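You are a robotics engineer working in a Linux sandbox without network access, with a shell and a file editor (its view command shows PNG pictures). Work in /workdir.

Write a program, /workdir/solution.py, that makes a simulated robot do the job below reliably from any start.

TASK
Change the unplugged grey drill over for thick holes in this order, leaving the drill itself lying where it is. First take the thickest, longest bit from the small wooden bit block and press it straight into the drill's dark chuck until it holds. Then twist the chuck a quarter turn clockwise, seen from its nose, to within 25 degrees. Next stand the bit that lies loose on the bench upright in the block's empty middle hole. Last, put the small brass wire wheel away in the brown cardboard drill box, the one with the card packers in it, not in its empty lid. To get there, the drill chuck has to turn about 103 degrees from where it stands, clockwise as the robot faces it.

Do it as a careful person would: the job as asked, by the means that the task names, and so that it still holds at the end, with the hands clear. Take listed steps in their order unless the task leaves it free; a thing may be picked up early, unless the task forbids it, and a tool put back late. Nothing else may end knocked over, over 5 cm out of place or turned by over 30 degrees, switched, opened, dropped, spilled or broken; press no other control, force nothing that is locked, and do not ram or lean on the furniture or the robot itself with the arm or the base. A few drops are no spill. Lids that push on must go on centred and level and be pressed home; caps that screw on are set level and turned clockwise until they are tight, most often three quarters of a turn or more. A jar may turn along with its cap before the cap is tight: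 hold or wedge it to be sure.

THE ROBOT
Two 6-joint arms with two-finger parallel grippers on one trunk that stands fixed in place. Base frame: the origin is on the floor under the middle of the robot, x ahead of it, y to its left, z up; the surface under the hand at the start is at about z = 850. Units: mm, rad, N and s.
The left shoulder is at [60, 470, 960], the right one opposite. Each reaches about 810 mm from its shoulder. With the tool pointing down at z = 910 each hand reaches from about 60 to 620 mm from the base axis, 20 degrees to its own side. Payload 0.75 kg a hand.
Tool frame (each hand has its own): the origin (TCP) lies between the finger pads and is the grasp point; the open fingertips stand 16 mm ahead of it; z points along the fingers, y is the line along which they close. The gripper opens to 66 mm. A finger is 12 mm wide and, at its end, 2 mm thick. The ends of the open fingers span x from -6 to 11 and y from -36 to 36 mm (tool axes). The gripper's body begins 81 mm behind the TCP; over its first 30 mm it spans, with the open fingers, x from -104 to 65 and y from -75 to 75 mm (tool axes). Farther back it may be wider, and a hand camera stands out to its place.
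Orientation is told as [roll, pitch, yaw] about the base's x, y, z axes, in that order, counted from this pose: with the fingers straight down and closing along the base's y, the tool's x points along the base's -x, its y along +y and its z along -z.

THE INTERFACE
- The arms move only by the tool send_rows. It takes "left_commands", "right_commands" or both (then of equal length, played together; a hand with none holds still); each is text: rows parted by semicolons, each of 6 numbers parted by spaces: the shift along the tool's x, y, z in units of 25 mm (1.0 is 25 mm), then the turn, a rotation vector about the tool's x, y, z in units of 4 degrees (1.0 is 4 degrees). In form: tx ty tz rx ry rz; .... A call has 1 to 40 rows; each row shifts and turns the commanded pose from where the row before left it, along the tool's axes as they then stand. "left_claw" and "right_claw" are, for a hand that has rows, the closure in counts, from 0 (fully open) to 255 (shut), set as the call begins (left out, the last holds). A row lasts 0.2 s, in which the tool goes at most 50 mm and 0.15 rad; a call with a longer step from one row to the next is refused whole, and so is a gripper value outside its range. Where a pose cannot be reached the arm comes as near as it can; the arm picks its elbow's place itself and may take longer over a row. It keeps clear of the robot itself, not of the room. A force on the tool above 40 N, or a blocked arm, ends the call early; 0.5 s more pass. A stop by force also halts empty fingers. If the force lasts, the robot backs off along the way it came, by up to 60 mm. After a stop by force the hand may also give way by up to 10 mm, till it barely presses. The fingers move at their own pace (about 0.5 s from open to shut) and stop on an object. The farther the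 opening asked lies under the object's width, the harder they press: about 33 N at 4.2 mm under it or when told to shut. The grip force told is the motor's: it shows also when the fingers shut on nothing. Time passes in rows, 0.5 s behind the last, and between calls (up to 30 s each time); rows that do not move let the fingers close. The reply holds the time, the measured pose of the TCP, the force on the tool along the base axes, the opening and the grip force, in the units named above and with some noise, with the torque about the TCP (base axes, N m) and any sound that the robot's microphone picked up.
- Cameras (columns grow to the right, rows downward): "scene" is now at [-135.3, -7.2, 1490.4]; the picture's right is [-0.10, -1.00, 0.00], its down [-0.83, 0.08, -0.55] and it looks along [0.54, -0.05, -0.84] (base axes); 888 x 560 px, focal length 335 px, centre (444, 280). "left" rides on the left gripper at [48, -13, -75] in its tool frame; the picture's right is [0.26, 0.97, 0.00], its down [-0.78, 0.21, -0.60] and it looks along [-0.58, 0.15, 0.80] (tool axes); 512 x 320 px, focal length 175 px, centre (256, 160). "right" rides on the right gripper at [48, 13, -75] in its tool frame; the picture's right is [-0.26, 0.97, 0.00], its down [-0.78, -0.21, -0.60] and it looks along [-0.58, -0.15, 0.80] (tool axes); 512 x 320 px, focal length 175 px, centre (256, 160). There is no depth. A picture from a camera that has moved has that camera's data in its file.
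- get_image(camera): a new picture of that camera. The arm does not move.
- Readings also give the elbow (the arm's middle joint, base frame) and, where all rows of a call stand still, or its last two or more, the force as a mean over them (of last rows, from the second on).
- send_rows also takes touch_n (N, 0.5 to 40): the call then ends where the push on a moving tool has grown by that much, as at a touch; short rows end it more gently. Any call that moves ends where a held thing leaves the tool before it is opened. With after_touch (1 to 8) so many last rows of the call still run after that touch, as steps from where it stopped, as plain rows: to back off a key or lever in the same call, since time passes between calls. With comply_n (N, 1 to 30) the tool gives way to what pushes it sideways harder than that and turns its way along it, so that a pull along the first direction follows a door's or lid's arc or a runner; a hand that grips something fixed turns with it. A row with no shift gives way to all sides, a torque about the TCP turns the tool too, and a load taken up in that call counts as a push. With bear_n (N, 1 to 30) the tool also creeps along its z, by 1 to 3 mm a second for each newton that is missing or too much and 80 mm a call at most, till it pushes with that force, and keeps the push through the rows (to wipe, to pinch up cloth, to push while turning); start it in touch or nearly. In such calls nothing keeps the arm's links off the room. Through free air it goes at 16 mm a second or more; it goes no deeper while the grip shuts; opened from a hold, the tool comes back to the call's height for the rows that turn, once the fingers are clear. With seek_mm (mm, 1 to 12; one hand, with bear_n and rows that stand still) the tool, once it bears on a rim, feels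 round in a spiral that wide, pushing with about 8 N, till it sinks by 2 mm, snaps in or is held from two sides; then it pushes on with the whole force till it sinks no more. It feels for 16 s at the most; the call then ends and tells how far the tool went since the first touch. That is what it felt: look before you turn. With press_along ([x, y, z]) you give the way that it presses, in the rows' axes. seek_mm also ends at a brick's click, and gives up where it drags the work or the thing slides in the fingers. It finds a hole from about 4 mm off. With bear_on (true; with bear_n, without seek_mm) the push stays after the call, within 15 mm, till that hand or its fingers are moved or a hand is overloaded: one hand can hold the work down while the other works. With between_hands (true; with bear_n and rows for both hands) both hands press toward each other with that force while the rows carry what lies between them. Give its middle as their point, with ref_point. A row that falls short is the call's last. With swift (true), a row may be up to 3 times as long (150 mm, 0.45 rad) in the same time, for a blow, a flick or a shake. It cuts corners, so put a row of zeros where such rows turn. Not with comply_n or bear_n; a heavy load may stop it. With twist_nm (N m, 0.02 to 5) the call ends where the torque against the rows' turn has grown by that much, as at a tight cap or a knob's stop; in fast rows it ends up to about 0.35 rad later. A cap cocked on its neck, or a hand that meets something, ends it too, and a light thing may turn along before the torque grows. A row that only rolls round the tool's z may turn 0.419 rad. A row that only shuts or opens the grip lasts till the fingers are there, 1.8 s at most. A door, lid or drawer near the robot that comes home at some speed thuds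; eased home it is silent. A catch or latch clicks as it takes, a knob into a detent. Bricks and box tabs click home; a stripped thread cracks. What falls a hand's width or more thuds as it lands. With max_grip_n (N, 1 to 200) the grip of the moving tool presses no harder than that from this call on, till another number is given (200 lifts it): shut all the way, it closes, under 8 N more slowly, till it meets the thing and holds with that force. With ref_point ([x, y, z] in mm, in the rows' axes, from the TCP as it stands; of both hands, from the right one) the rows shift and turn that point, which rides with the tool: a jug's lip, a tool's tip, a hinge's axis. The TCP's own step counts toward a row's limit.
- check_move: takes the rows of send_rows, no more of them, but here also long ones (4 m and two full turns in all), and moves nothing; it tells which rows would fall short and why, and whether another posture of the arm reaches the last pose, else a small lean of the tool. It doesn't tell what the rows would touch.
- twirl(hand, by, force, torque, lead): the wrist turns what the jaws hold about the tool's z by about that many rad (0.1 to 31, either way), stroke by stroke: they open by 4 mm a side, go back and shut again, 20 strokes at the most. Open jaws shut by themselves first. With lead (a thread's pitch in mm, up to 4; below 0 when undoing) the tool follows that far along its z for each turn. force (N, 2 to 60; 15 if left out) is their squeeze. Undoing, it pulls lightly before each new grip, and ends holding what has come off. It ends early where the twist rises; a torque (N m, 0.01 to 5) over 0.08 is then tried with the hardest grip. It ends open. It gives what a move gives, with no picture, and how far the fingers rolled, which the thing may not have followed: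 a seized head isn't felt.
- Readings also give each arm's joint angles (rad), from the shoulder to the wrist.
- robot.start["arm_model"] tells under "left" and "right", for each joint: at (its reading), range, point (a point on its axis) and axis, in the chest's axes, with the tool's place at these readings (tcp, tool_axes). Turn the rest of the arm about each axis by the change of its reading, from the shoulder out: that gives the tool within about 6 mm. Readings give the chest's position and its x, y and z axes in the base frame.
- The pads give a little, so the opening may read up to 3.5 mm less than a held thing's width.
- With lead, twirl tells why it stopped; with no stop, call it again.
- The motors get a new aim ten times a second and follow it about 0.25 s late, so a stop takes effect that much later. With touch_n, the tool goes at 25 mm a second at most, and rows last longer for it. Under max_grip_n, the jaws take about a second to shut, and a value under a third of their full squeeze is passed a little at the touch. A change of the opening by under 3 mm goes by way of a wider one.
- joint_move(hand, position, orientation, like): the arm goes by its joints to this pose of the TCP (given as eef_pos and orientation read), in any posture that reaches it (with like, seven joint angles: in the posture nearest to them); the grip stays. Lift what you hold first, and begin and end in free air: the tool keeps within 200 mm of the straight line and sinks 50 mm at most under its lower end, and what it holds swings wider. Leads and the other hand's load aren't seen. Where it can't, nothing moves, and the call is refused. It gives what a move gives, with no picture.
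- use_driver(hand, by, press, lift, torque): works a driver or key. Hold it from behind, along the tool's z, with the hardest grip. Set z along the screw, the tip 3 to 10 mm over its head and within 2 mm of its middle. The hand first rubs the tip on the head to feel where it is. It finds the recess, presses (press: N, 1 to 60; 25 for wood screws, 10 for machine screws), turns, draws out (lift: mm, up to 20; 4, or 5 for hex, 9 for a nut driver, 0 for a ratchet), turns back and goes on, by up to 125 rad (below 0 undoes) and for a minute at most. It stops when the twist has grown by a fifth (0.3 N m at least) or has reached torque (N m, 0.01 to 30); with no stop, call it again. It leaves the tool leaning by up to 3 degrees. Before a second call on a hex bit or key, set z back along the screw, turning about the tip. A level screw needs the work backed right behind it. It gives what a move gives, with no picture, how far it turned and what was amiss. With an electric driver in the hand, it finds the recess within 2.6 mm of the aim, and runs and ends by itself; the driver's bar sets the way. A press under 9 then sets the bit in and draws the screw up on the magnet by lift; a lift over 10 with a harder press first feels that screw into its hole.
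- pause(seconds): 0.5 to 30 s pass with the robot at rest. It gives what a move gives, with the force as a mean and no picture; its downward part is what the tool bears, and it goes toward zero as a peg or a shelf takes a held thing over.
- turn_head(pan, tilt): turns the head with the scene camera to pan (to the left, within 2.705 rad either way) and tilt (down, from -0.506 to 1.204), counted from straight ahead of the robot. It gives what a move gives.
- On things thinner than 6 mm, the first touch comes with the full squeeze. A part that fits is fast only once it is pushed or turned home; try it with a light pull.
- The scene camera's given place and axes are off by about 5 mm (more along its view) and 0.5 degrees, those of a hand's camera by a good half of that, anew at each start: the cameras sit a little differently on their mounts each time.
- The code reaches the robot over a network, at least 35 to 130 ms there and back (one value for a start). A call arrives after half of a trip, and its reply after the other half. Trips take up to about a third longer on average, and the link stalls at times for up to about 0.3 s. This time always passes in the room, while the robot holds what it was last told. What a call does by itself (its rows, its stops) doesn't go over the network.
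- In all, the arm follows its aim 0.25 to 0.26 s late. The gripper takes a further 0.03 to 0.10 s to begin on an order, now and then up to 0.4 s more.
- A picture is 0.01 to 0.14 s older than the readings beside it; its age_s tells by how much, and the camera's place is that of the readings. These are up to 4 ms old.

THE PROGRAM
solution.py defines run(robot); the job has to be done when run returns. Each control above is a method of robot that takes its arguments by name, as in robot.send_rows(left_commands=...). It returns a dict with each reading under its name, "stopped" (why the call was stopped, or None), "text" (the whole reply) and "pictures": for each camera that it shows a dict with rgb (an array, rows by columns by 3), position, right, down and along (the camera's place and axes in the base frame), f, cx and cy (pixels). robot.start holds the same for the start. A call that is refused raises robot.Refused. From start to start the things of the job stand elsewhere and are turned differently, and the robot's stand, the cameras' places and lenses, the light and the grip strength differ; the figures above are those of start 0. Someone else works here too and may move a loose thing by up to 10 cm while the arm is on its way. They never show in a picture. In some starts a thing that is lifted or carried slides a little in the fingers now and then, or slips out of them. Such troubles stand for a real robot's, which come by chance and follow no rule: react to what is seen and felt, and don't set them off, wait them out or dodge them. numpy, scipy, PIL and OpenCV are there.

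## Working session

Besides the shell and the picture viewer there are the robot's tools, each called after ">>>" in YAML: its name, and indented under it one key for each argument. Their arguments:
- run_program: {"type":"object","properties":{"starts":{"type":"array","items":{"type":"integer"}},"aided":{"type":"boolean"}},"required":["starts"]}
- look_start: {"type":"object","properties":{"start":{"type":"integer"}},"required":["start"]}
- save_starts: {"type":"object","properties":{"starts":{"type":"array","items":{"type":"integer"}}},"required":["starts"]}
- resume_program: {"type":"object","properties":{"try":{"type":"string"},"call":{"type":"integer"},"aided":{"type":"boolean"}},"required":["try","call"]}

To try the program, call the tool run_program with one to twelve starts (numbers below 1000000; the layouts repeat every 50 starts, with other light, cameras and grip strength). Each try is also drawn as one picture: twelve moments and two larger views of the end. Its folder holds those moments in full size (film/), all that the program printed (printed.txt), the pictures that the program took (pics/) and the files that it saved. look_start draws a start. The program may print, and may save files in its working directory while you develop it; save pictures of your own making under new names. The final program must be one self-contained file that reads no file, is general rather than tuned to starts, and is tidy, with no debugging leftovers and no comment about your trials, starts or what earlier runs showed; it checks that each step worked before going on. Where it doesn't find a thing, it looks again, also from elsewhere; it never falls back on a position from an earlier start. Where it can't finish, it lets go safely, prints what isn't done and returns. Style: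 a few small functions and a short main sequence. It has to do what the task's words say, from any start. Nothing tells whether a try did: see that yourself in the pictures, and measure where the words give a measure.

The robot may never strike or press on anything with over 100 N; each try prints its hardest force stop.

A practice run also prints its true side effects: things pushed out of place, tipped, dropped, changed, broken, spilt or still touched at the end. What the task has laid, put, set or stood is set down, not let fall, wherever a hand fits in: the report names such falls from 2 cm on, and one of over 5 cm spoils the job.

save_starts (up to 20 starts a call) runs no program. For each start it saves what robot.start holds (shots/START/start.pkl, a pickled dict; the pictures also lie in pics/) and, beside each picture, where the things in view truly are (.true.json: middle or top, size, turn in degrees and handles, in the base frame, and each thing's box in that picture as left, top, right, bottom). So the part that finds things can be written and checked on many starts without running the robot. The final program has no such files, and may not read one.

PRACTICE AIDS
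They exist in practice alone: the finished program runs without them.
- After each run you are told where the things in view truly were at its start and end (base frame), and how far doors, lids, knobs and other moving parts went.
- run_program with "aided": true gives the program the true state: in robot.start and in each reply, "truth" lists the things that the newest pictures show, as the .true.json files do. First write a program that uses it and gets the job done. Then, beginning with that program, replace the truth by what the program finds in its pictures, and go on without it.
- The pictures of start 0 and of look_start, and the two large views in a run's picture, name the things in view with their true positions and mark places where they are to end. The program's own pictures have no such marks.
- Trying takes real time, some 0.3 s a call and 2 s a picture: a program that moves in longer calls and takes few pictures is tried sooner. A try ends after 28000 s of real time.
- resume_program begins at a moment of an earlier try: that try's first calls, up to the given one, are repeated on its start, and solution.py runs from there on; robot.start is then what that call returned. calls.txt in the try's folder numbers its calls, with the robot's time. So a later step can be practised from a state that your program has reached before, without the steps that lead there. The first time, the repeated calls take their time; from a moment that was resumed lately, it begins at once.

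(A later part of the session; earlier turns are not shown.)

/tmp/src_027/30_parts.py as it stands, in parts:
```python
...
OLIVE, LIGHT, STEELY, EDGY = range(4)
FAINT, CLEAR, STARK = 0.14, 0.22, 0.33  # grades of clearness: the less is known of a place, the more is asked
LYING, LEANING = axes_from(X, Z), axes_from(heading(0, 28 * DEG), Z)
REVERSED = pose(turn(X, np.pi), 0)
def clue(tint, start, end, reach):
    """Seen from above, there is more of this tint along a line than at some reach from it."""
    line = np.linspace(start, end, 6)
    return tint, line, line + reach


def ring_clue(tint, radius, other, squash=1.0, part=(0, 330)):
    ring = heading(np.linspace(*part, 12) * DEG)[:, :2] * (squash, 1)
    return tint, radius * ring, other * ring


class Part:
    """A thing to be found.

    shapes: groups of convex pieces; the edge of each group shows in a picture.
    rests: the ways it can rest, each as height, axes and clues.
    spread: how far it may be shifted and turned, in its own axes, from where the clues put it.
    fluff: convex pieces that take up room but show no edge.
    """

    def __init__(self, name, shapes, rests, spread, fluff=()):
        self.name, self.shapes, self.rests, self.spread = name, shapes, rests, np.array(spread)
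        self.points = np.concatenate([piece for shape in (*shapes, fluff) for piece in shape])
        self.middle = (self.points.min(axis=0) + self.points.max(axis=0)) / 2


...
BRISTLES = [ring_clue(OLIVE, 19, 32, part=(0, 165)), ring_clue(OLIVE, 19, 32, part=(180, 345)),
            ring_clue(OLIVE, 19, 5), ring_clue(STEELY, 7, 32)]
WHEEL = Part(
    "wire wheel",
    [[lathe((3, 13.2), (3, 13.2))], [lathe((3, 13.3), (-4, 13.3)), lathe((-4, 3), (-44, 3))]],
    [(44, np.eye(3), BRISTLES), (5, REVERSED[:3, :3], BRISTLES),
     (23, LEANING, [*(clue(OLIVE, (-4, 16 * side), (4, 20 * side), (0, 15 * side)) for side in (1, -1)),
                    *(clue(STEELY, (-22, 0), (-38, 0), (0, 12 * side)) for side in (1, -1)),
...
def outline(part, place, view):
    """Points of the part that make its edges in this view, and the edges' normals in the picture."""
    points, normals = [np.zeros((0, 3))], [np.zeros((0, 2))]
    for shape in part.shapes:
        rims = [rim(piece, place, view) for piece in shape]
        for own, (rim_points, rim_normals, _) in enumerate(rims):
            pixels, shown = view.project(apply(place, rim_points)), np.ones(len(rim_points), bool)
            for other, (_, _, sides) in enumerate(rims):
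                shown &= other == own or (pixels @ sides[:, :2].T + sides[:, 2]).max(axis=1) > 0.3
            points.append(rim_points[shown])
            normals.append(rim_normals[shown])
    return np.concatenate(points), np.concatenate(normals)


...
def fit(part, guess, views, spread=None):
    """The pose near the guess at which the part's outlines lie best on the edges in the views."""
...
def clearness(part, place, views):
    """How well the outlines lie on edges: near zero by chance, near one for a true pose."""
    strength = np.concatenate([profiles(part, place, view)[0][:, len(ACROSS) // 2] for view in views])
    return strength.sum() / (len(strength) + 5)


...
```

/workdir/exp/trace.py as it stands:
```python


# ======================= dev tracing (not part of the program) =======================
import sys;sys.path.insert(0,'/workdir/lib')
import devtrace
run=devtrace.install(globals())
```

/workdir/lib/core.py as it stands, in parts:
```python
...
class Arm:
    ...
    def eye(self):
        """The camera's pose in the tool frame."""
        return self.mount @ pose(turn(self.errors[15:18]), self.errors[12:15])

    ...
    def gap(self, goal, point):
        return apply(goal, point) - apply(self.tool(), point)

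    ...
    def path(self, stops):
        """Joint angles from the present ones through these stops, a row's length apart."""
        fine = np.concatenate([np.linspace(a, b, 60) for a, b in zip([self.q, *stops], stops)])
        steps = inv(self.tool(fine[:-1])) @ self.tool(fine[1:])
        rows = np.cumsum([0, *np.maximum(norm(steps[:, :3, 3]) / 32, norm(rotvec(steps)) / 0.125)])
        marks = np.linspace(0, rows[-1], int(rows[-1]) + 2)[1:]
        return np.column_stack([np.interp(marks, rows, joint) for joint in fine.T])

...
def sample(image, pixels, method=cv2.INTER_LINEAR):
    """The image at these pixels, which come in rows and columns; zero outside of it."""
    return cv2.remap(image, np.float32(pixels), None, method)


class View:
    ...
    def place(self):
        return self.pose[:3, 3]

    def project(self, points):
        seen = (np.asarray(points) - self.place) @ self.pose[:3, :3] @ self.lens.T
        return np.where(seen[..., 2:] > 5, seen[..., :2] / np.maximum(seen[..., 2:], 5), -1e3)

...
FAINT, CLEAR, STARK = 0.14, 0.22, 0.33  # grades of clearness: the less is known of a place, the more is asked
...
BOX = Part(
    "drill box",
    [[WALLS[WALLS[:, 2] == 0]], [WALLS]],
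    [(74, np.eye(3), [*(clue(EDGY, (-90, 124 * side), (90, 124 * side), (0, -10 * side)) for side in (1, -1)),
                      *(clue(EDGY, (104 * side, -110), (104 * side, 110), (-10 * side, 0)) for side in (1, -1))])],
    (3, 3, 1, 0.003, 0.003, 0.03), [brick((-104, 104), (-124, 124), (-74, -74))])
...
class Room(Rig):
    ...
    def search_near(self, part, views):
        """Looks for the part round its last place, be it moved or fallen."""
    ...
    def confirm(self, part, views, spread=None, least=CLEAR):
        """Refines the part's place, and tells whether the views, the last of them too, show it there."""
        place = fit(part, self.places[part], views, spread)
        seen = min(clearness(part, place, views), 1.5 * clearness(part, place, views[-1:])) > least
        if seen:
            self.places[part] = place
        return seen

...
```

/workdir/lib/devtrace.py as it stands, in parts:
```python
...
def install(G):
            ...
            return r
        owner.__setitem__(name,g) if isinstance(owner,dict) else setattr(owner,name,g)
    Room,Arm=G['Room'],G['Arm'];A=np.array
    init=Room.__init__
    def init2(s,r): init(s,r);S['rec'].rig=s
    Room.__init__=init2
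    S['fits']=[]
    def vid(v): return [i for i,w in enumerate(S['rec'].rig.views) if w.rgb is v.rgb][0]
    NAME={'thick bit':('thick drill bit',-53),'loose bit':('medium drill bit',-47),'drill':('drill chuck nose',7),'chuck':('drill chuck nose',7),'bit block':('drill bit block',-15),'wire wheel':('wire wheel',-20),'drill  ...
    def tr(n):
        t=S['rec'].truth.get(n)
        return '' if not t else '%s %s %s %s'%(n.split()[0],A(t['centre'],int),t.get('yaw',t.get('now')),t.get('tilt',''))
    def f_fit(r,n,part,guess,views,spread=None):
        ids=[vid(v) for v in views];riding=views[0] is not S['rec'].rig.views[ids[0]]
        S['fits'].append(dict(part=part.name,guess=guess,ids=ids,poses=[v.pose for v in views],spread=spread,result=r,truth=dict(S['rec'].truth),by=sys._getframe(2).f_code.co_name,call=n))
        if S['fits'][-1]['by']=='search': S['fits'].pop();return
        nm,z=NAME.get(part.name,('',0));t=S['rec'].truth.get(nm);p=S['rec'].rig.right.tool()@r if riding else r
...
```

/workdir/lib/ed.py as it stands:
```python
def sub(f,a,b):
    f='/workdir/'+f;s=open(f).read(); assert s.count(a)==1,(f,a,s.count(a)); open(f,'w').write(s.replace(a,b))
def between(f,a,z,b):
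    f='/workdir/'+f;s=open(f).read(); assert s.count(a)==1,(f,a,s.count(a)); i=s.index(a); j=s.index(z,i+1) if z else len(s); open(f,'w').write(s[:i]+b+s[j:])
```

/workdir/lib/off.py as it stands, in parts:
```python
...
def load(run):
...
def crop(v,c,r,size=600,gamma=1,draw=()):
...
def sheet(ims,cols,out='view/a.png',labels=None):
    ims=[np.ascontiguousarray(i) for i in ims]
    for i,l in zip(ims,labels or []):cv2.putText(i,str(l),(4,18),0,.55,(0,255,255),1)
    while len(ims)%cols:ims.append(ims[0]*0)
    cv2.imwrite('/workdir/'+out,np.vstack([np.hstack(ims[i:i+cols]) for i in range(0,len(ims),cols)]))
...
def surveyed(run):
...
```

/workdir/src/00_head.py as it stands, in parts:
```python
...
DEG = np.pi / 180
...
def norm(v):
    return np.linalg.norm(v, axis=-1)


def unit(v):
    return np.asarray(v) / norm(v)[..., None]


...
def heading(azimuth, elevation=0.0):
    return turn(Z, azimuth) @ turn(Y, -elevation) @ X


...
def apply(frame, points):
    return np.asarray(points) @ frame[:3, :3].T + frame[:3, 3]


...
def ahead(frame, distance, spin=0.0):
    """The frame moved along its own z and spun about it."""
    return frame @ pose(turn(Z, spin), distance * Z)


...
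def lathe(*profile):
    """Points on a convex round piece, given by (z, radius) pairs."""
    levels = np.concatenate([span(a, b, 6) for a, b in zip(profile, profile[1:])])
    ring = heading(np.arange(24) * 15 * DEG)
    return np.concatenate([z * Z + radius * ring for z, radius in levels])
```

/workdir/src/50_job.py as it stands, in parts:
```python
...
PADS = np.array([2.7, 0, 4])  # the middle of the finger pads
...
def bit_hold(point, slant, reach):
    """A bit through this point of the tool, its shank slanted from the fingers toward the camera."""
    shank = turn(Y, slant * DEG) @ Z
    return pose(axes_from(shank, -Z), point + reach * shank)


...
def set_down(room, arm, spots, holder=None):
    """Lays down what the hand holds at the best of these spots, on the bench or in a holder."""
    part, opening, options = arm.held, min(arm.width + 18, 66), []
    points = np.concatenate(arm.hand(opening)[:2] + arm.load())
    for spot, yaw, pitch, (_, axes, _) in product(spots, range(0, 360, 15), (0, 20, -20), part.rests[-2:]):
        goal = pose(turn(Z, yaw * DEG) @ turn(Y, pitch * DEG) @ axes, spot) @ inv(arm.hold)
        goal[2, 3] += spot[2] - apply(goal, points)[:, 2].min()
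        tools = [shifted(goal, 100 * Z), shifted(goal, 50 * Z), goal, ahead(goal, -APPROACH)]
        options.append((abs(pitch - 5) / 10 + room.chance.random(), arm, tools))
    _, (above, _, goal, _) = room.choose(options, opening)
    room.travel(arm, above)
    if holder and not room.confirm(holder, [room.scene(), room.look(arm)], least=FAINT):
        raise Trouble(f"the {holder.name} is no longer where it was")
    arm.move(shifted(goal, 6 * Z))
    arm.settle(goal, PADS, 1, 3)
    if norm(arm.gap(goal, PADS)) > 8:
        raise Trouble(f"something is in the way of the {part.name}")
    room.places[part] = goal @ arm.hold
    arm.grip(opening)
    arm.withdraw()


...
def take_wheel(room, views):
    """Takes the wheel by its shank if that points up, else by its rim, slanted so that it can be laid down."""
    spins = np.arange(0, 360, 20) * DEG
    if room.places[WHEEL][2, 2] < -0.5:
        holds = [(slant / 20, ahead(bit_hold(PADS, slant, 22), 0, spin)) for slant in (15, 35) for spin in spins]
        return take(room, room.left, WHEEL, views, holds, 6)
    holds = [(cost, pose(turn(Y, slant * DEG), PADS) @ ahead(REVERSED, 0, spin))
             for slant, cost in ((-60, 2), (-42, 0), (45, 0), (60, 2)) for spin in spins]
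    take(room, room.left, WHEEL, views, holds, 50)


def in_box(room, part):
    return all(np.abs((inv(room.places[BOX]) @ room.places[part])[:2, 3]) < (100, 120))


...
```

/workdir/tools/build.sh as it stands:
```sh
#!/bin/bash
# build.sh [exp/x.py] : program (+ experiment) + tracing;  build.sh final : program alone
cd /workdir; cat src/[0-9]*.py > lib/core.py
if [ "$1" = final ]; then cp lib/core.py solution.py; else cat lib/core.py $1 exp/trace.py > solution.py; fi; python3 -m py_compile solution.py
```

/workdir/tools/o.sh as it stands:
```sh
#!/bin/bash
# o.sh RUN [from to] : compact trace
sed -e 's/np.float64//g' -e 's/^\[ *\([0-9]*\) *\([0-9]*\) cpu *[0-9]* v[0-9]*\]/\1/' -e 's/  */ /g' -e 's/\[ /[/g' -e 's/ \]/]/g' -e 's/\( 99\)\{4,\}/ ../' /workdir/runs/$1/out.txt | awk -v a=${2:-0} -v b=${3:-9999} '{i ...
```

```bash
cd /workdir; for s in 3 30; do echo "== $s"; tools/o.sh 029_start$s 52| cut -c1-130|grep -v "drill box \[6"|grep -v "let go"; done; tools/o.sh 029_start5 52 90 | cut -c1-130; python3 - <<'E'
import sys;sys.path.insert(0,'lib')
from off import *
ims=[]
for run,fs in (('029_start33',(11,12)),('029_start12',(10,12))):
    R,D=load(run)
    ids=sorted({i for f in fs for i in D['extra']['fits'][f]['ids']})[-3:]
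    P=D['extra']['fits'][fs[-1]]['result']
    for i in ids:
        v=R.views[i];ims.append(crop(v,P[:3,3]+10*Z,42,420,.7))
        print(np.degrees(np.arcsin(unit(v.place-P[:3,3])[2])))
sheet(ims,3)
E
```

```text
== 3
57 fit#5 wire wheel [447.1 239.6 894.1] d [-0.2 0.2 0.3] c 0.46 [0.49 0.4] err [-3.8 0.9 0.2]
57 choose take left clear [15 32 28 35 81 99 42 99] q [-0.88 0.65 1.35 0.84 1.39 -2.02]
61 fit#6 wire wheel [447.1 239.6 893.8] d [0. -0.1 -0.4] c 0.43 [0.46 0.4 0.38] err [-3.8 0.9 -0.2]
67 settle left 5 [-0.3 -0.3 0.2] 
68 grip left 48.1
 [call 74 heard: thud]
79 DROPPED wire wheel {'centre': [410.0, 279.0, 874.0], 'yaw': -103.0, 'tilt': 180, 'foot_top_z': [850.0, 899.0]}
91 fit#8 wire wheel [357.5 218.2 870.5] d [-2.8 -0.4 0.1] c -0.10 [-0.13 -0.07] err [-63.9 -74.2 -13.]
91 search wire wheel nothing of 6
91 search wire wheel nothing of 312
94 fit#9 wire wheel [412.1 282.6 856.2] d [0. 0. 0.] c 0.37 [0.37] err [1.9 3.8 2.2]
100 fit#10 wire wheel [406. 280.1 859.5] d [6.5 0.1 -3.3] c 0.44 [0.52 0.35] err [-4. 2.1 5.4]
100 choose take left clear [18 19 44 29 99 99 93 99] q [-0.53 0.25 1.8 0.07 0.79 -0.26]
104 fit#11 wire wheel [406.1 280.1 859.4] d [-0. -0.1 0.1] c 0.38 [0.52 0.35 0.27] err [-3.9 2. 5.4]
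108 settle left 3 [-0.2 0.1 -0.4] 
109 grip left 4.4
110 choose set_down left clear [16 15 58 22 26 99 20 99 4] q [-0.16 0.79 0.95 -0.21 1.35 1.47]
118 settle left 3 [-1.1 -0.7 -3.4] drill [445 -328 865] -19.0 0
132 fit#14 wire wheel [568. 337.1 867.8] d [0.5 0.1 -9.6] c 0.55 [0.72 0.39] err [-4.1 1.3 10.8]
132 DONE box_wheel thick [485 -342 911] -19.0 0 drill [388 29 883] 1.1 medium [316 -180 853] -90.0 90 drill [445 -328 865] -19.0 0
136 END real 328 s rss 486
== 30
57 fit#5 wire wheel [342.8 7.1 894.3] d [0.3 -0.3 0.2] c 0.46 [0.53 0.36] err [0.9 1. 0.3]
57 choose take left clear [25 19 31 33 82 29 99 99] q [-0.87 0.56 1.48 -0.78 0.65 -1.78]
61 fit#6 wire wheel [342.7 7.1 894.5] d [-0.1 0. 0.1] c 0.52 [0.53 0.35 0.63] err [0.8 1. 0.5]
65 settle left 3 [-0.2 0.1 0.4] 
66 grip left 48.1
76 DROPPED wire wheel {'centre': [339.0, 18.0, 865.0], 'yaw': -171.0, 'tilt': 60, 'foot_top_z': [830.0, 899.0]}
88 fit#8 wire wheel [347.1 12.3 868.7] d [-1.1 -1.2 -7.1] c 0.13 [0.13 0.11] err [22.7 4.2 -5.7]
88 fit#9 wire wheel [341.6 36.5 879.8] d [-0. 0. 0.] c 0.15 [0.13 0.16] err [-1.8 1.3 5.5]
88 fit#10 wire wheel [342.1 36.2 879.4] d [-0.4 0.5 -0.3] c 0.18 [0.14 0.21] err [0.4 0.7 5.1]
88 fit#11 wire wheel [337.5 36.3 874.5] d [-0. 0. 0.] c 0.41 [0.36 0.43] err [0.9 1.1 -0.3]
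94 fit#12 wire wheel [337.6 36.2 874.8] d [0.3 0.1 0.] c 0.42 [0.44 0.38] err [1.1 1.1 -0.2]
94 choose take left clear [16 7 26 35 86 74 99 99] q [-0.93 0.66 1.23 -0.23 1.06 -2.56]
98 fit#13 wire wheel [337.8 36.2 874.7] d [-0.1 0.2 -0.1] c 0.41 [0.43 0.38 0.37] err [1.4 1.1 -0.4]
102 settle left 3 [0.3 -0.1 -0.] 
103 grip left 48.1
104 choose set_down left clear [15 14 38 22 22 17 99 99 4] q [-0.52 0.8 0.95 0.25 1.16 2.38]
113 settle left 3 [-1.6 0.6 -4.7] drill [393 -421 865] -12.0 0
127 fit#16 wire wheel [592.6 239.1 877.1] d [1.4 -2.4 -4.4] c 0.30 [0.2 0.38] err [0.3 3.5 -0.]
127 search wire wheel nothing of 6
127 fit#17 wire wheel [592.4 239.4 876.1] d [-0. 0. 0.] c 0.30 [0.2 0.38] err [-0.8 4.4 -2.]
133 fit#18 wire wheel [592. 239. 875.5] d [-0.8 -0.3 0.1] c 0.22 [0.3 0.12] err [-1.1 3.8 -2.7]
136 fit#19 wire wheel [514.6 14. 871.9] d [0. -0. -0.] c 0.24 [0.24] err [-77.7 -220.1 -4.5]
142 fit#20 wire wheel [513.1 15.9 870.4] d [-1.7 2.3 -0.] c 0.01 [0.01 0.02] err [-79.4 -217.8 -6.1]
142 search wire wheel nothing of 6
142 fit#21 wire wheel [537.2 18.7 881.3] d [0. 0. -0.] c 0.27 [0.32 0.2] err [-88.5 -220.5 3.4]
148 fit#22 wire wheel [537.1 15.8 878.5] d [-2.3 2.9 -1.6] c 0.21 [0.23 0.17] err [-88.8 -222.9 0.9]
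198 fit#23 wire wheel [697.3 -463.5 878.7] d [0. 0. -0.] c 0.25 [0. 0. 0.3 0.16] err [96.5 -719.2 2.6]
Trying to put the wire wheel in the drill box: the wire wheel is nowhere to be seen
207 fit#25 wire wheel [513.1 14.3 872.4] d [-0. 0. 0.] c 0.28 [0.28] err [-79.1 -220.1 -4.]
213 fit#26 wire wheel [513. 16.4 871.3] d [-0.7 2. -1.] c -0.00 [-0.02 0.02] err [-79.3 -217.9 -5.]
213 search wire wheel nothing of 6
213 fit#27 wire wheel [541.5 13.7 876.4] d [-0. 0. 0.] c 0.28 [0.31 0.25] err [-83.3 -227.7 -2.8]
219 fit#28 wire wheel [537.1 17. 880.6] d [5.9 -3.5 -0.6] c 0.20 [0.24 0.15] err [-87.8 -224.1 1.6]
269 fit#29 wire wheel [697.4 -462.9 879.1] d [0. 0. -0.] c 0.27 [0. 0. 0.28 0.19] err [96.7 -718.7 3.1]
Trying to put the wire wheel in the drill box: the wire wheel is nowhere to be seen
278 fit#31 wire wheel [513.4 14. 872.6] d [0. 0. 0.] c 0.26 [0.26] err [-79. -220.2 -3.8]
284 fit#32 wire wheel [516.8 16.2 871.9] d [1.2 1. -3.9] c 0.05 [-0.02 0.11] err [-75.3 -218.3 -4.3]
284 search wire wheel nothing of 6
284 fit#33 wire wheel [541.4 15. 875.3] d [0. 0. -0.] c 0.29 [0.29 0.27] err [-85.8 -224. 0.1]
290 fit#34 wire wheel [540.6 15.4 876.5] d [1.5 -0.5 -0.2] c 0.30 [0.31 0.27] err [-86.8 -223.7 1.7]
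340 fit#35 wire wheel [696.4 -463.7 879.] d [0. 0. -0.] c 0.25 [0. 0. 0.16 0.2] err [96. -719.4 3.1]
Trying to put the wire wheel in the drill box: the wire wheel is nowhere to be seen
349 fit#37 wire wheel [513.3 14.2 872.5] d [0. 0. 0.] c 0.26 [0.26] err [-79. -220.1 -3.9]
355 fit#38 wire wheel [515.6 15.9 870.6] d [-0.4 0.9 -3.3] c 0.02 [0.02 0.01] err [-76.2 -219.3 -5.5]
355 search wire wheel nothing of 6
355 fit#39 wire wheel [537.4 -6.6 882.9] d [-0. 0. 0.] c 0.23 [0.21 0.24] err [-87.4 -248.4 3.8]
361 fit#40 wire wheel [531.5 -5.7 887.6] d [7.1 -2.2 -1.8] c 0.15 [0.23 0.07] err [-93.3 -247.4 8.4]
411 fit#41 wire wheel [696.5 -463.6 878.8] d [0. -0. 0.] c 0.24 [0. 0. 0.16 0.21] err [95.9 -719.3 2.7]
Trying to put the wire wheel in the drill box: the wire wheel is nowhere to be seen
414 END real 1085 s rss 615
57 fit#5 wire wheel [253.3 251.1 893.8] d [-0.5 0.2 -0.5] c 0.47 [0.54 0.37] err [3.4 -5.5 -0.2]
57 choose take left clear [31 32 56 56 80 37 99 99] q [-1.3 0.32 1.87 0.74 1.47 0.82]
61 fit#6 wire wheel [253.3 251.3 894.2] d [0.1 -0.2 0.4] c 0.50 [0.55 0.35 0.54] err [3.7 -5.3 0.2]
64 settle left 2 [-0.4 -0.3 -0.] 
65 grip left 48.4
75 let go left drill [387 30 883] 1.1 electric [494 64 877] 0.0 11 twisted 0.0
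78 DROPPED wire wheel {'centre': [208.0, 216.0, 838.0], 'yaw': -112.0, 'tilt': 143, 'foot_top_z': [802.0, 875.0]}
84 fit#7 drill box [625.6 298.9 924.3] d [-4.5 1.1 -1.] c 0.37 [0.31 0.45] err [6.5 -10.7 0.3]
90 fit#8 wire wheel [276.9 195.6 872.1] d [-0.4 -1.9 -1.2] c -0.09 [-0.06 -0.11] err [69.7 -2.7 23.7]
90 search wire wheel nothing of 6
90 search wire wheel nothing of 312
53.14880928741782
52.98573564818929
59.86659452045861
53.955532962847734
52.10428048181656
61.1661765124617
```

View /workdir/view/a.png

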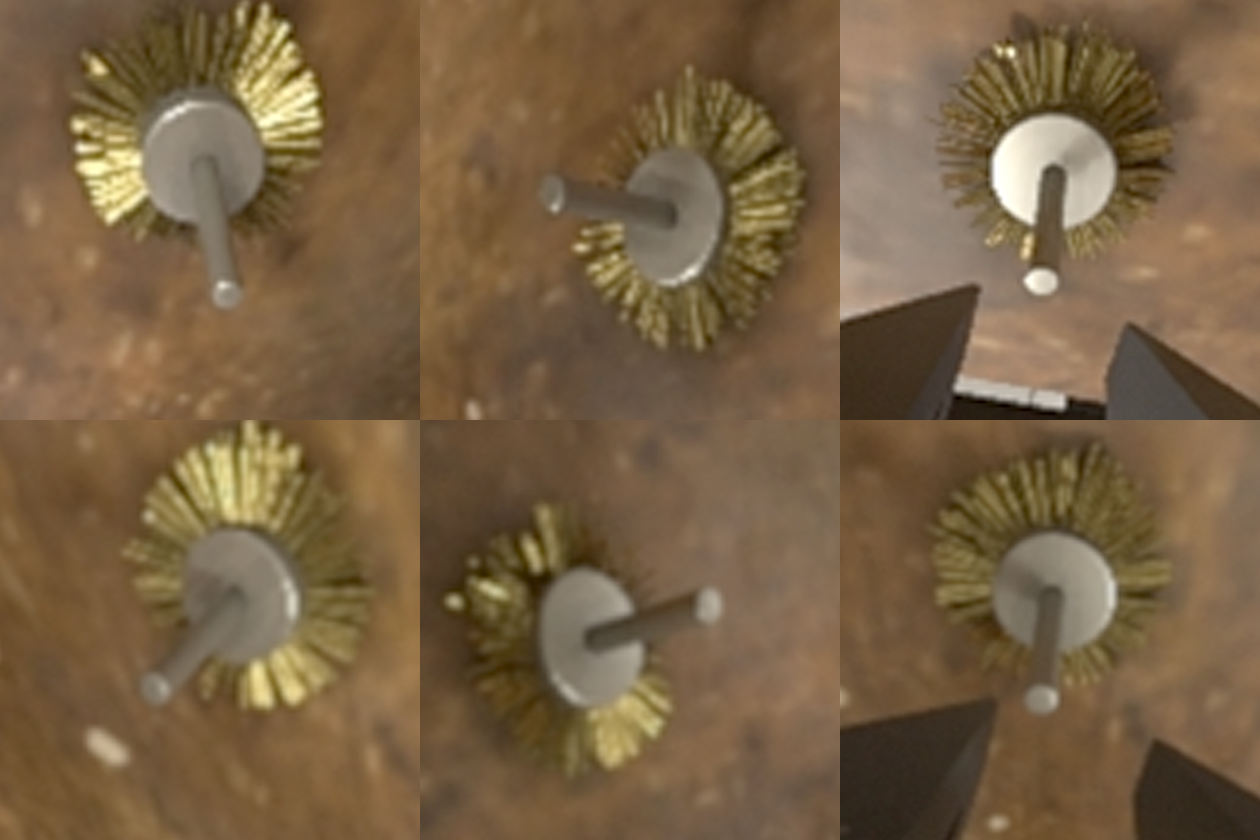

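```bash
cd /workdir; cat tools/wheeltest.py; python3 - <<'E'
import sys;sys.path.insert(0,'lib')
from off import *
ims=[]
R,D=load('029_start5')
c=np.array([211,211,838.])
sel=[v for v in R.views[18:] if sample(v.free,v.project(c[None,None]))[0,0]>.5]
sel.sort(key=lambda v:norm(v.place-c));print([(v.place.round(),) for v in sel[:8]])
S=[v for v in R.views[19:] if v.arm is None][0]
seen=[]
for v in sel:
    if all(norm(v.place-w.place)>40 for w in seen):seen.append(v)
for v in seen[:4]+[S]:ims.append(crop(v,c,70,420,.6))
R,D=load('027_start68');ims.append(crop(R.views[-1],np.array([204,553,838.]),70,420,.6))
sheet(ims,3)
E
```

```text
import sys,time;sys.path.insert(0,'/workdir/lib')
from off import *
for run,T,ks in pickle.load(open('/tmp/wheelset.pkl','rb')):
    R,D=surveyed(run);c=np.array(T['centre'])
    for pair in [ks[i:i+2] for i in range(0,min(len(ks)-1,8),2)]:
        V=[R.views[k] for k in pair];R.places[WHEEL]=pose(np.eye(3),(c[0]+40,c[1]-40,894));t=time.time()
        C=candidates(WHEEL,V,near=c+(40,-40,0))[:2]
        R.search_near(WHEEL,V);P=R.places.get(WHEEL)
        if P is not None:P=fit(WHEEL,P,V)
        print(run,pair,T['tilt'],[(round(float(s),2),(apply(p,WHEEL.middle)-c).round().astype(int).tolist(),round(float(p[2,2]),1)) for s,p in C],'->',None if P is None else ((apply(P,WHEEL.middle)-c).round().tolist(),int(np.degrees(np.arccos(P[2,2]))),round(float(clearness(WHEEL,P,V)),2)),'%.0fs'%(time.time()-t))
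[(array([ 212.,  219., 1020.]),), (array([ 258.,  179., 1029.]),), (array([ 354.,  212., 1036.]),), (array([295., -30., 999.]),), (array([ 321.,  261., 1132.]),), (array([ 321.,  261., 1133.]),), (array([ 321.,  261., 1132.]),), (array([ 321.,  261., 1134.]),)]
```

View /workdir/view/a.png

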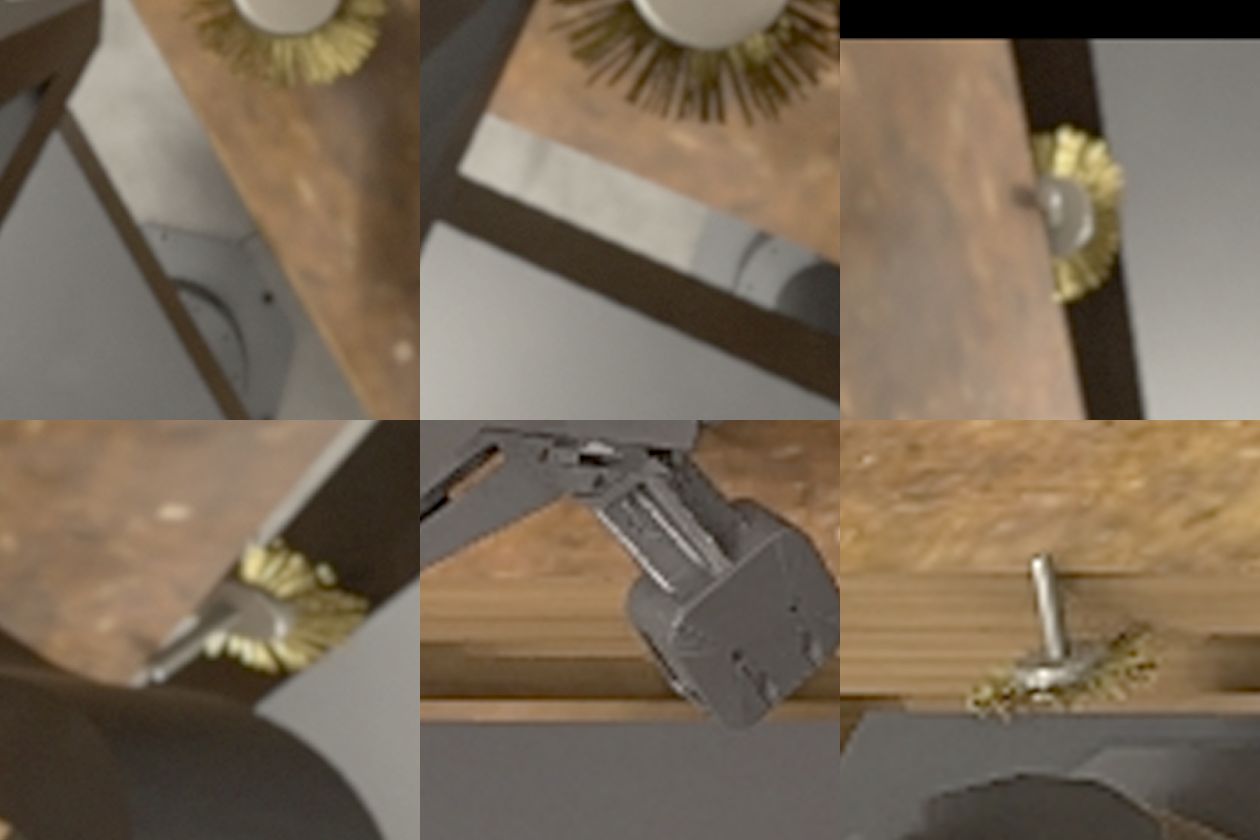

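```bash
cd /workdir; python3 - <<'E'
import sys;sys.path.insert(0,'lib')
from ed import *
f='src/30_parts.py'
sub(f,'heading(0, 28 * DEG)','heading(0, 30 * DEG)')
sub(f,'''    fluff: convex pieces that take up room but show no edge.
''','''    fluff: convex pieces that take up room but show no edge.
    veil: the radius of a disc at z = 0 that hides the edges behind it.
''')
sub(f,'''fluff=()):
        self.name, self.shapes, self.rests, self.spread = name, shapes, rests, np.array(spread)
''','''fluff=(), veil=0):
        self.name, self.shapes, self.rests, self.spread, self.veil = name, shapes, rests, np.array(spread), veil
''')
between(f,'    [[lathe((3, 13.2)','WALLS =','''    [[lathe((5.5, 13.2), (5.5, 13.2))], [lathe((-5.5, 13.2), (-5.5, 13.2)), lathe((-5.5, 3), (-41.5, 3))]],
    [(41.5, np.eye(3), BRISTLES), (7, REVERSED[:3, :3], BRISTLES),
     (23.5, LEANING, [*(clue(OLIVE, (-4, 16 * side), (4, 20 * side), (0, 15 * side)) for side in (1, -1)),
                      *(clue(STEELY, (-21, 0), (-35, 0), (0, 12 * side)) for side in (1, -1)),
                      ring_clue(OLIVE, 19, 60, squash=0.5)])],
    (3, 3, 2, 0.04, 0.02, 0), [lathe((-2, 24), (2, 24))], veil=23)
''')
sub(f,'''    return np.concatenate(points), np.concatenate(normals)
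''','''    points, eye = np.concatenate(points), apply(inv(place), view.place)
    crossings = points + (eye - points) * points[:, 2:] / (points - eye)[:, 2:]
    shown = (points[:, 2] * eye[2] > 0) | (norm(crossings) >= part.veil)
    return points[shown], np.concatenate(normals)[shown]
''')
sub('src/50_job.py','if norm(arm.gap(goal, PADS)) > 8:','if norm(arm.gap(goal, PADS)) > 18:')
sub('src/50_job.py','bit_hold(PADS, slant, 22)','bit_hold(PADS, slant, 24)')
sub('lib/devtrace.py',"('wire wheel',-20)","('wire wheel',-17.3)")
E
tools/build.sh final
cat > tools/wheeltest.py <<'E'
"""wheeltest.py RUN... : every pair of inspect views aimed within 90 mm of the wheel: search_near + confirm"""
import sys,time;sys.path.insert(0,'/workdir/lib')
from off import *
for run in sys.argv[1:]:
    R,D=surveyed(run);done=set();base=dict(R.places)
    for f in D['extra']['fits']:
        if f['part']!='wire wheel' or len(f['ids'])!=2 or tuple(f['ids']) in done:continue
        done.add(tuple(f['ids']));T=f['truth']['wire wheel'];c=np.array(T['centre']);off=norm(f['guess'][:2,3]-c[:2])
        V=[R.views[k] for k in f['ids']];R.places=dict(base);R.places[WHEEL]=ahead(f['guess'],-2.5*(run<'030'));t=time.time()
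        P=fit(WHEEL,R.places[WHEEL],V);s='%s %s tilt %d off %d box %d: direct %.2f'%(run,f['ids'],T['tilt'],off,c[0]>540,clearness(WHEEL,P,V))
        if not R.confirm(WHEEL,V,least=STARK):
            R.search_near(WHEEL,V);P=R.places.get(WHEEL)
            if P is not None:P=fit(WHEEL,P,V)
        print(s,'->',None if P is None else ((apply(P,-17.3*Z)-c).round().tolist(),int(np.degrees(np.arccos(P[2,2]))),[round(float(clearness(WHEEL,P,[v])),2) for v in V]),'%.0fs'%(time.time()-t),flush=True)
E
(python3 tools/wheeltest.py 029_start{2,3,12} > /tmp/w1.txt 2>&1 &  python3 tools/wheeltest.py 029_start{30,33} 027_start{94,58} > /tmp/w2.txt 2>&1; wait); cat /tmp/w1.txt /tmp/w2.txt
```

```text
029_start2 [16, 17] tilt 0 off 2 box 0: direct 0.93 -> ([-2.0, 0.0, 0.0], 0, [1.1, 0.7]) 0s
029_start2 [19, 20] tilt 60 off 47 box 0: direct -0.05 -> ([-2.0, 0.0, -0.0], 59, [0.76, 0.88]) 1s
029_start2 [21, 22] tilt 60 off 16 box 0: direct 0.83 -> ([-3.0, 1.0, -0.0], 59, [0.92, 0.63]) 0s
029_start2 [28, 29] tilt 60 off 53 box 0: direct 0.02 -> ([-3.0, -0.0, -0.0], 59, [0.86, 0.8]) 1s
029_start2 [30, 31] tilt 60 off 17 box 0: direct 0.89 -> ([-3.0, -0.0, -0.0], 59, [0.85, 0.87]) 0s
029_start2 [37, 38] tilt 60 off 11 box 1: direct 0.33 -> ([-3.0, 0.0, -1.0], 59, [0.78, 0.27]) 9s
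029_start2 [39, 40] tilt 60 off 15 box 1: direct 0.55 -> ([-3.0, 0.0, -0.0], 59, [0.66, 0.42]) 0s
029_start3 [16, 17] tilt 0 off 4 box 0: direct 0.45 -> ([-4.0, 1.0, 0.0], 0, [0.46, 0.39]) 0s
029_start3 [24, 25] tilt 180 off 81 box 0: direct -0.11 -> None 2s
029_start3 [27, 28] tilt 180 off 4 box 0: direct 0.54 -> ([-4.0, 1.0, 0.0], 179, [0.55, 0.49]) 0s
029_start3 [34, 35] tilt 180 off 4 box 1: direct 0.56 -> ([-4.0, 2.0, 2.0], 179, [0.58, 0.5]) 0s
029_start12 [16, 17] tilt 0 off 5 box 0: direct 0.54 -> ([5.0, -3.0, 0.0], 1, [0.57, 0.45]) 0s
029_start12 [23, 24] tilt 180 off 102 box 0: direct -0.07 -> ([4.0, -3.0, 0.0], 179, [0.78, 0.52]) 1s
029_start12 [25, 26] tilt 180 off 4 box 0: direct 0.55 -> ([4.0, -3.0, 1.0], 179, [0.47, 0.58]) 0s
029_start30 [16, 17] tilt 0 off 1 box 0: direct 0.41 -> ([1.0, 1.0, 1.0], 0, [0.43, 0.36]) 0s
029_start30 [23, 24] tilt 60 off 8 box 0: direct 0.06 -> ([1.0, 1.0, 0.0], 60, [0.39, 0.45]) 1s
029_start30 [25, 26] tilt 60 off 18 box 0: direct 0.46 -> ([1.0, 1.0, -0.0], 59, [0.44, 0.43]) 0s
029_start30 [32, 33] tilt 60 off 21 box 1: direct 0.28 -> ([-1.0, 5.0, -1.0], 56, [0.22, 0.38]) 13s
029_start30 [34, 35] tilt 60 off 16 box 1: direct 0.18 -> ([-2.0, 6.0, -1.0], 57, [0.25, 0.12]) 9s
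029_start30 [37, 38] tilt 60 off 244 box 1: direct 0.04 -> ([-88.0, -224.0, 2.0], 56, [0.17, 0.28]) 10s
029_start30 [39, 40] tilt 60 off 232 box 1: direct 0.18 -> ([-125.0, -234.0, -3.0], 65, [0.12, 0.24]) 9s
029_start30 [59, 60] tilt 60 off 245 box 1: direct 0.02 -> ([-85.0, -226.0, -1.0], 52, [0.3, 0.12]) 8s
029_start30 [61, 62] tilt 60 off 236 box 1: direct 0.17 -> ([-134.0, -236.0, -1.0], 68, [0.4, 0.06]) 9s
029_start30 [81, 82] tilt 60 off 245 box 1: direct 0.03 -> ([-87.0, -223.0, 3.0], 51, [0.28, 0.22]) 10s
029_start30 [83, 84] tilt 60 off 234 box 1: direct 0.23 -> ([-88.0, -224.0, 3.0], 51, [0.24, 0.27]) 9s
029_start30 [103, 104] tilt 60 off 245 box 1: direct 0.02 -> ([-86.0, -224.0, 0.0], 52, [0.28, 0.11]) 9s
029_start30 [105, 106] tilt 60 off 256 box 1: direct 0.09 -> ([-112.0, -230.0, -10.0], 71, [0.25, 0.02]) 9s
029_start33 [16, 17] tilt 0 off 4 box 0: direct 0.67 -> ([-3.0, 4.0, -0.0], 0, [0.67, 0.59]) 0s
029_start33 [24, 25] tilt 180 off 16 box 0: direct 0.13 -> ([-3.0, 3.0, 1.0], 179, [0.73, 0.67]) 1s
029_start33 [26, 27] tilt 180 off 4 box 0: direct 0.37 -> ([-3.0, 3.0, 0.0], 179, [0.72, 0.65]) 1s
027_start94 [77, 78] tilt 0 off 3 box 0: direct 0.77 -> ([-1.0, 3.0, -0.0], 0, [0.73, 0.73]) 0s
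027_start94 [82, 83] tilt 60 off 31 box 1: direct 0.01 -> ([-2.0, 4.0, -0.0], 58, [0.73, 0.64]) 7s
027_start94 [84, 85] tilt 60 off 20 box 1: direct 0.80 -> ([-2.0, 4.0, -1.0], 58, [0.59, 0.97]) 0s
027_start58 [68, 69] tilt 60 off 16 box 0: direct 0.04 -> ([-3.0, 0.0, -0.0], 59, [0.69, 1.13]) 3s
027_start58 [70, 71] tilt 60 off 17 box 0: direct 0.86 -> ([-3.0, 0.0, -0.0], 60, [0.94, 0.69]) 0s
027_start58 [75, 76] tilt 60 off 11 box 1: direct 0.31 -> ([-4.0, 1.0, -0.0], 60, [0.6, 0.44]) 11s
```

```bash
cd /workdir; python3 - <<'E'
import sys;sys.path.insert(0,'lib')
from off import *
ims=[]
R,D=load('029_start30')
for k in (32,33,34,35):ims.append(crop(R.views[k],np.array([605,240,872.]),60,320,.7))
ims.append(crop(R.views[36],np.array([605,240,872.]),200,320,.7))
ims.append(crop(R.views[61],np.array([500,10,872.]),80,320,.7))
R,D=load('029_start3')
for k in (24,25):ims.append(crop(R.views[k],np.array([406,280,860.]),100,320,.7))
sheet(ims,4)
E
```

```text
(no output)
```

View /workdir/view/a.png

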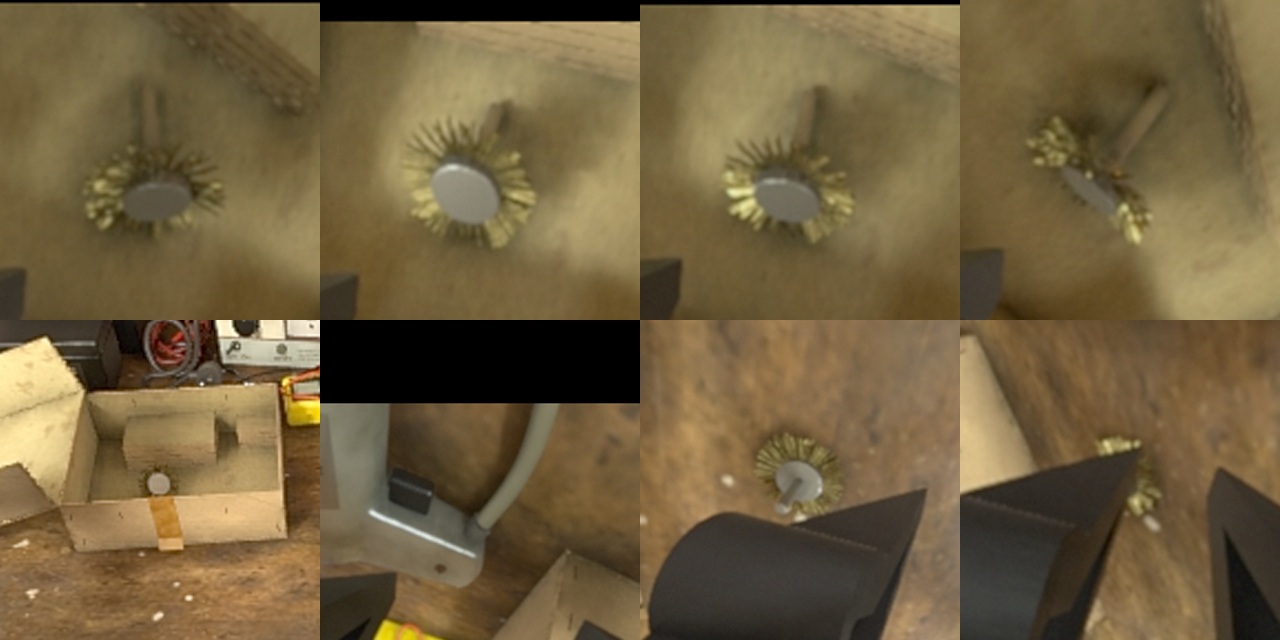

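```bash
cd /workdir; python3 - <<'E'
import sys;sys.path.insert(0,'lib')
from ed import *
sub('src/90_main.py','least=STARK)','least=FAINT if in_box(room, WHEEL) else STARK)')
sub('src/50_job.py','return all(np.abs((inv(room.places[BOX])','return part in room.places and all(np.abs((inv(room.places[BOX])')
E
grep -h "drill box" runs/029*/out.txt | sed -e 's/.*fit#/#/' | grep -o "c 0.*\] err" | head -40 | tr '\n' ' '; tools/build.sh final; python3 tools/mock.py 025_start28 >/dev/null 2>&1; tail -5 /tmp/mock/out.txt | cut -c1-200; cat tools/mock.py | head -30
```

```text
c 0.60 [1.08 0.   0.87 1.01] err c 0.44 [0.38 0.5 ] err c 0.56 [0.54 0.57] err c 0.46 [0.38 0.55] err c 0.48 [0.55 0.39] err c 0.43 [0.29 0.55] err c 0.52 [0.46 0.56] err c 0.37 [0.22 0.53] err c 0.49 [0.46 0.51] err c 0.75 [0.92 0.   0.87 0.81] err c 0.84 [0.62 1.08] err c 0.69 [0.64 0.73] err c 0.74 [0.55 0.93] err c 0.48 [0.73 0.   0.45 0.56] err c 0.44 [0.41 0.46] err c 0.59 [0.71 0.45] err c 0.57 [0.5  0.63] err c 0.51 [0.85 0.8  0.67 0.82] err c 0.31 [0.29 0.34] err c 0.49 [0.52 0.47] err c 0.37 [0.34 0.38] err c 0.37 [0.35 0.38] err c 0.46 [0.39 0.52] err c 0.36 [0.31 0.41] err c 0.47 [0.37 0.25 0.31 0.39] err c 0.63 [0.7  0.53] err c 0.57 [0.44 0.62] err c 0.63 [0.65 0.6 ] err c 0.55 [0.47 0.57] err c 0.61 [0.58 0.63] err c 0.61 [0.53 0.65] err c 0.55 [0.54 0.56] err c 0.60 [0.55 0.62] err c 0.43 [0.67 0.   0.45 0.45] err c 0.37 [0.31 0.45] err c 0.36 [0.3  0.43] err c 0.36 [0.3  0.41] err c 0.41 [0.37 0.45] err [ 286   354 cpu  40 v92] fit#67 drill box [614.8 215.6 925.1] d [ 0.  0. -0.] c 0.72 [0.72 0.72] err [-983.6 -444.2 -700.4]
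[ 292   364 cpu  40 v94] fit#68 wire wheel [584.5 243.6 877.6] d [ 0.  0. -0.] c 0.72 [0.72 0.72] err [-755.1 -350.6 -668.2]
[ 292   364 cpu  40 v94] DONE box_wheel thick [ 416 -315  911] -132.0 0 drill [374 -73 877] 12.8  medium [ 316 -280  853] -90.0 90 drill [ 444 -284  865] -132.0 0 wire [406 144 874] -172.0 0
The job is done.
[ 296   369 cpu  40 v96] END real 33 s rss 372
"""mock.py RUN : dry-run solution.py on a kinematic mock; survey from the recorded run, later vision stubbed"""
import sys,os,pickle,glob,numpy as np,importlib.util
from scipy.spatial.transform import Rotation as Ro
sys.path.insert(0,'/workdir/lib');import off,devtrace
rig0,D=off.load(sys.argv[1]);FD=np.diag([-1.,1,-1])
class M:
    class Refused(Exception):pass
    start=D['start']
    def __init__(s):
        s.T={};s.w={};s.t=0;s.n=0
        for h in('left','right'):
            T=np.eye(4);T[:3,3]=s.start[h+'_eef_pos'];T[:3,:3]=Ro.from_euler('xyz',s.start[h+'_orientation']).as_matrix()@FD;s.T[h]=T;s.w[h]=66
        s.q={h:getattr(rig0,h).read_joints(T) for h,T in s.T.items()}
    def real(s,h):
        a=getattr(rig0,h);aim=a.read_joints(s.T[h]);s.q[h]=np.clip(s.q[h],aim-a.lag(aim,np.ones(6)),aim-a.lag(aim,-np.ones(6)));return a.read_chain(s.q[h])[2]
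    def r(s):
        s.t+=.6;r=dict(time=s.t,stopped=None,text='')
        for h in s.T:
            T=s.real(h);r.update({h+'_eef_pos':T[:3,3],h+'_orientation':Ro.from_matrix(T[:3,:3]@FD).as_euler('xyz'),h+'_width':s.w[h],h+'_force':[0,0,0],h+'_grip_force':0,h+'_joint angles':[0]*7})
        return r
    def send_rows(s,**k):
        stack=[f.name for f in __import__('traceback').extract_stack()]
        for h in s.T:
            if h+'_commands' in k:
                rows=[np.array(x.split(),float) for x in k[h+'_commands'].split(';')];assert len(rows)<=40
                for x in rows:
                    if np.linalg.norm(x[:3])*25>50 or np.linalg.norm(x[3:])*np.radians(4)>.15: raise s.Refused('long row')
                for x in rows:
                    S=np.eye(4);S[:3,3]=x[:3]*25;S[:3,:3]=Ro.from_rotvec(x[3:]*np.radians(4)).as_matrix();s.T[h]=s.T[h]@S;s.t+=.2;s.real(h)
            if h+'_claw' in k: s.w[h]=max(32 if 'twist_stroke' in stack else 47 if 'box_wheel' in stack else 5,66*(1-k[h+'_claw']/255))
```

```bash
cd /workdir; tools/build.sh final; grep -c . solution.py; grep -n "open(\|import " solution.py
```

```text
1114
8:from copy import copy
9:from functools import cached_property, lru_cache
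10:from itertools import product
12:import cv2
13:import numpy as np
14:from numpy.linalg import inv
15:from scipy import ndimage
16:from scipy.optimize import least_squares
17:from scipy.spatial import cKDTree
18:from scipy.spatial.transform import Rotation
```

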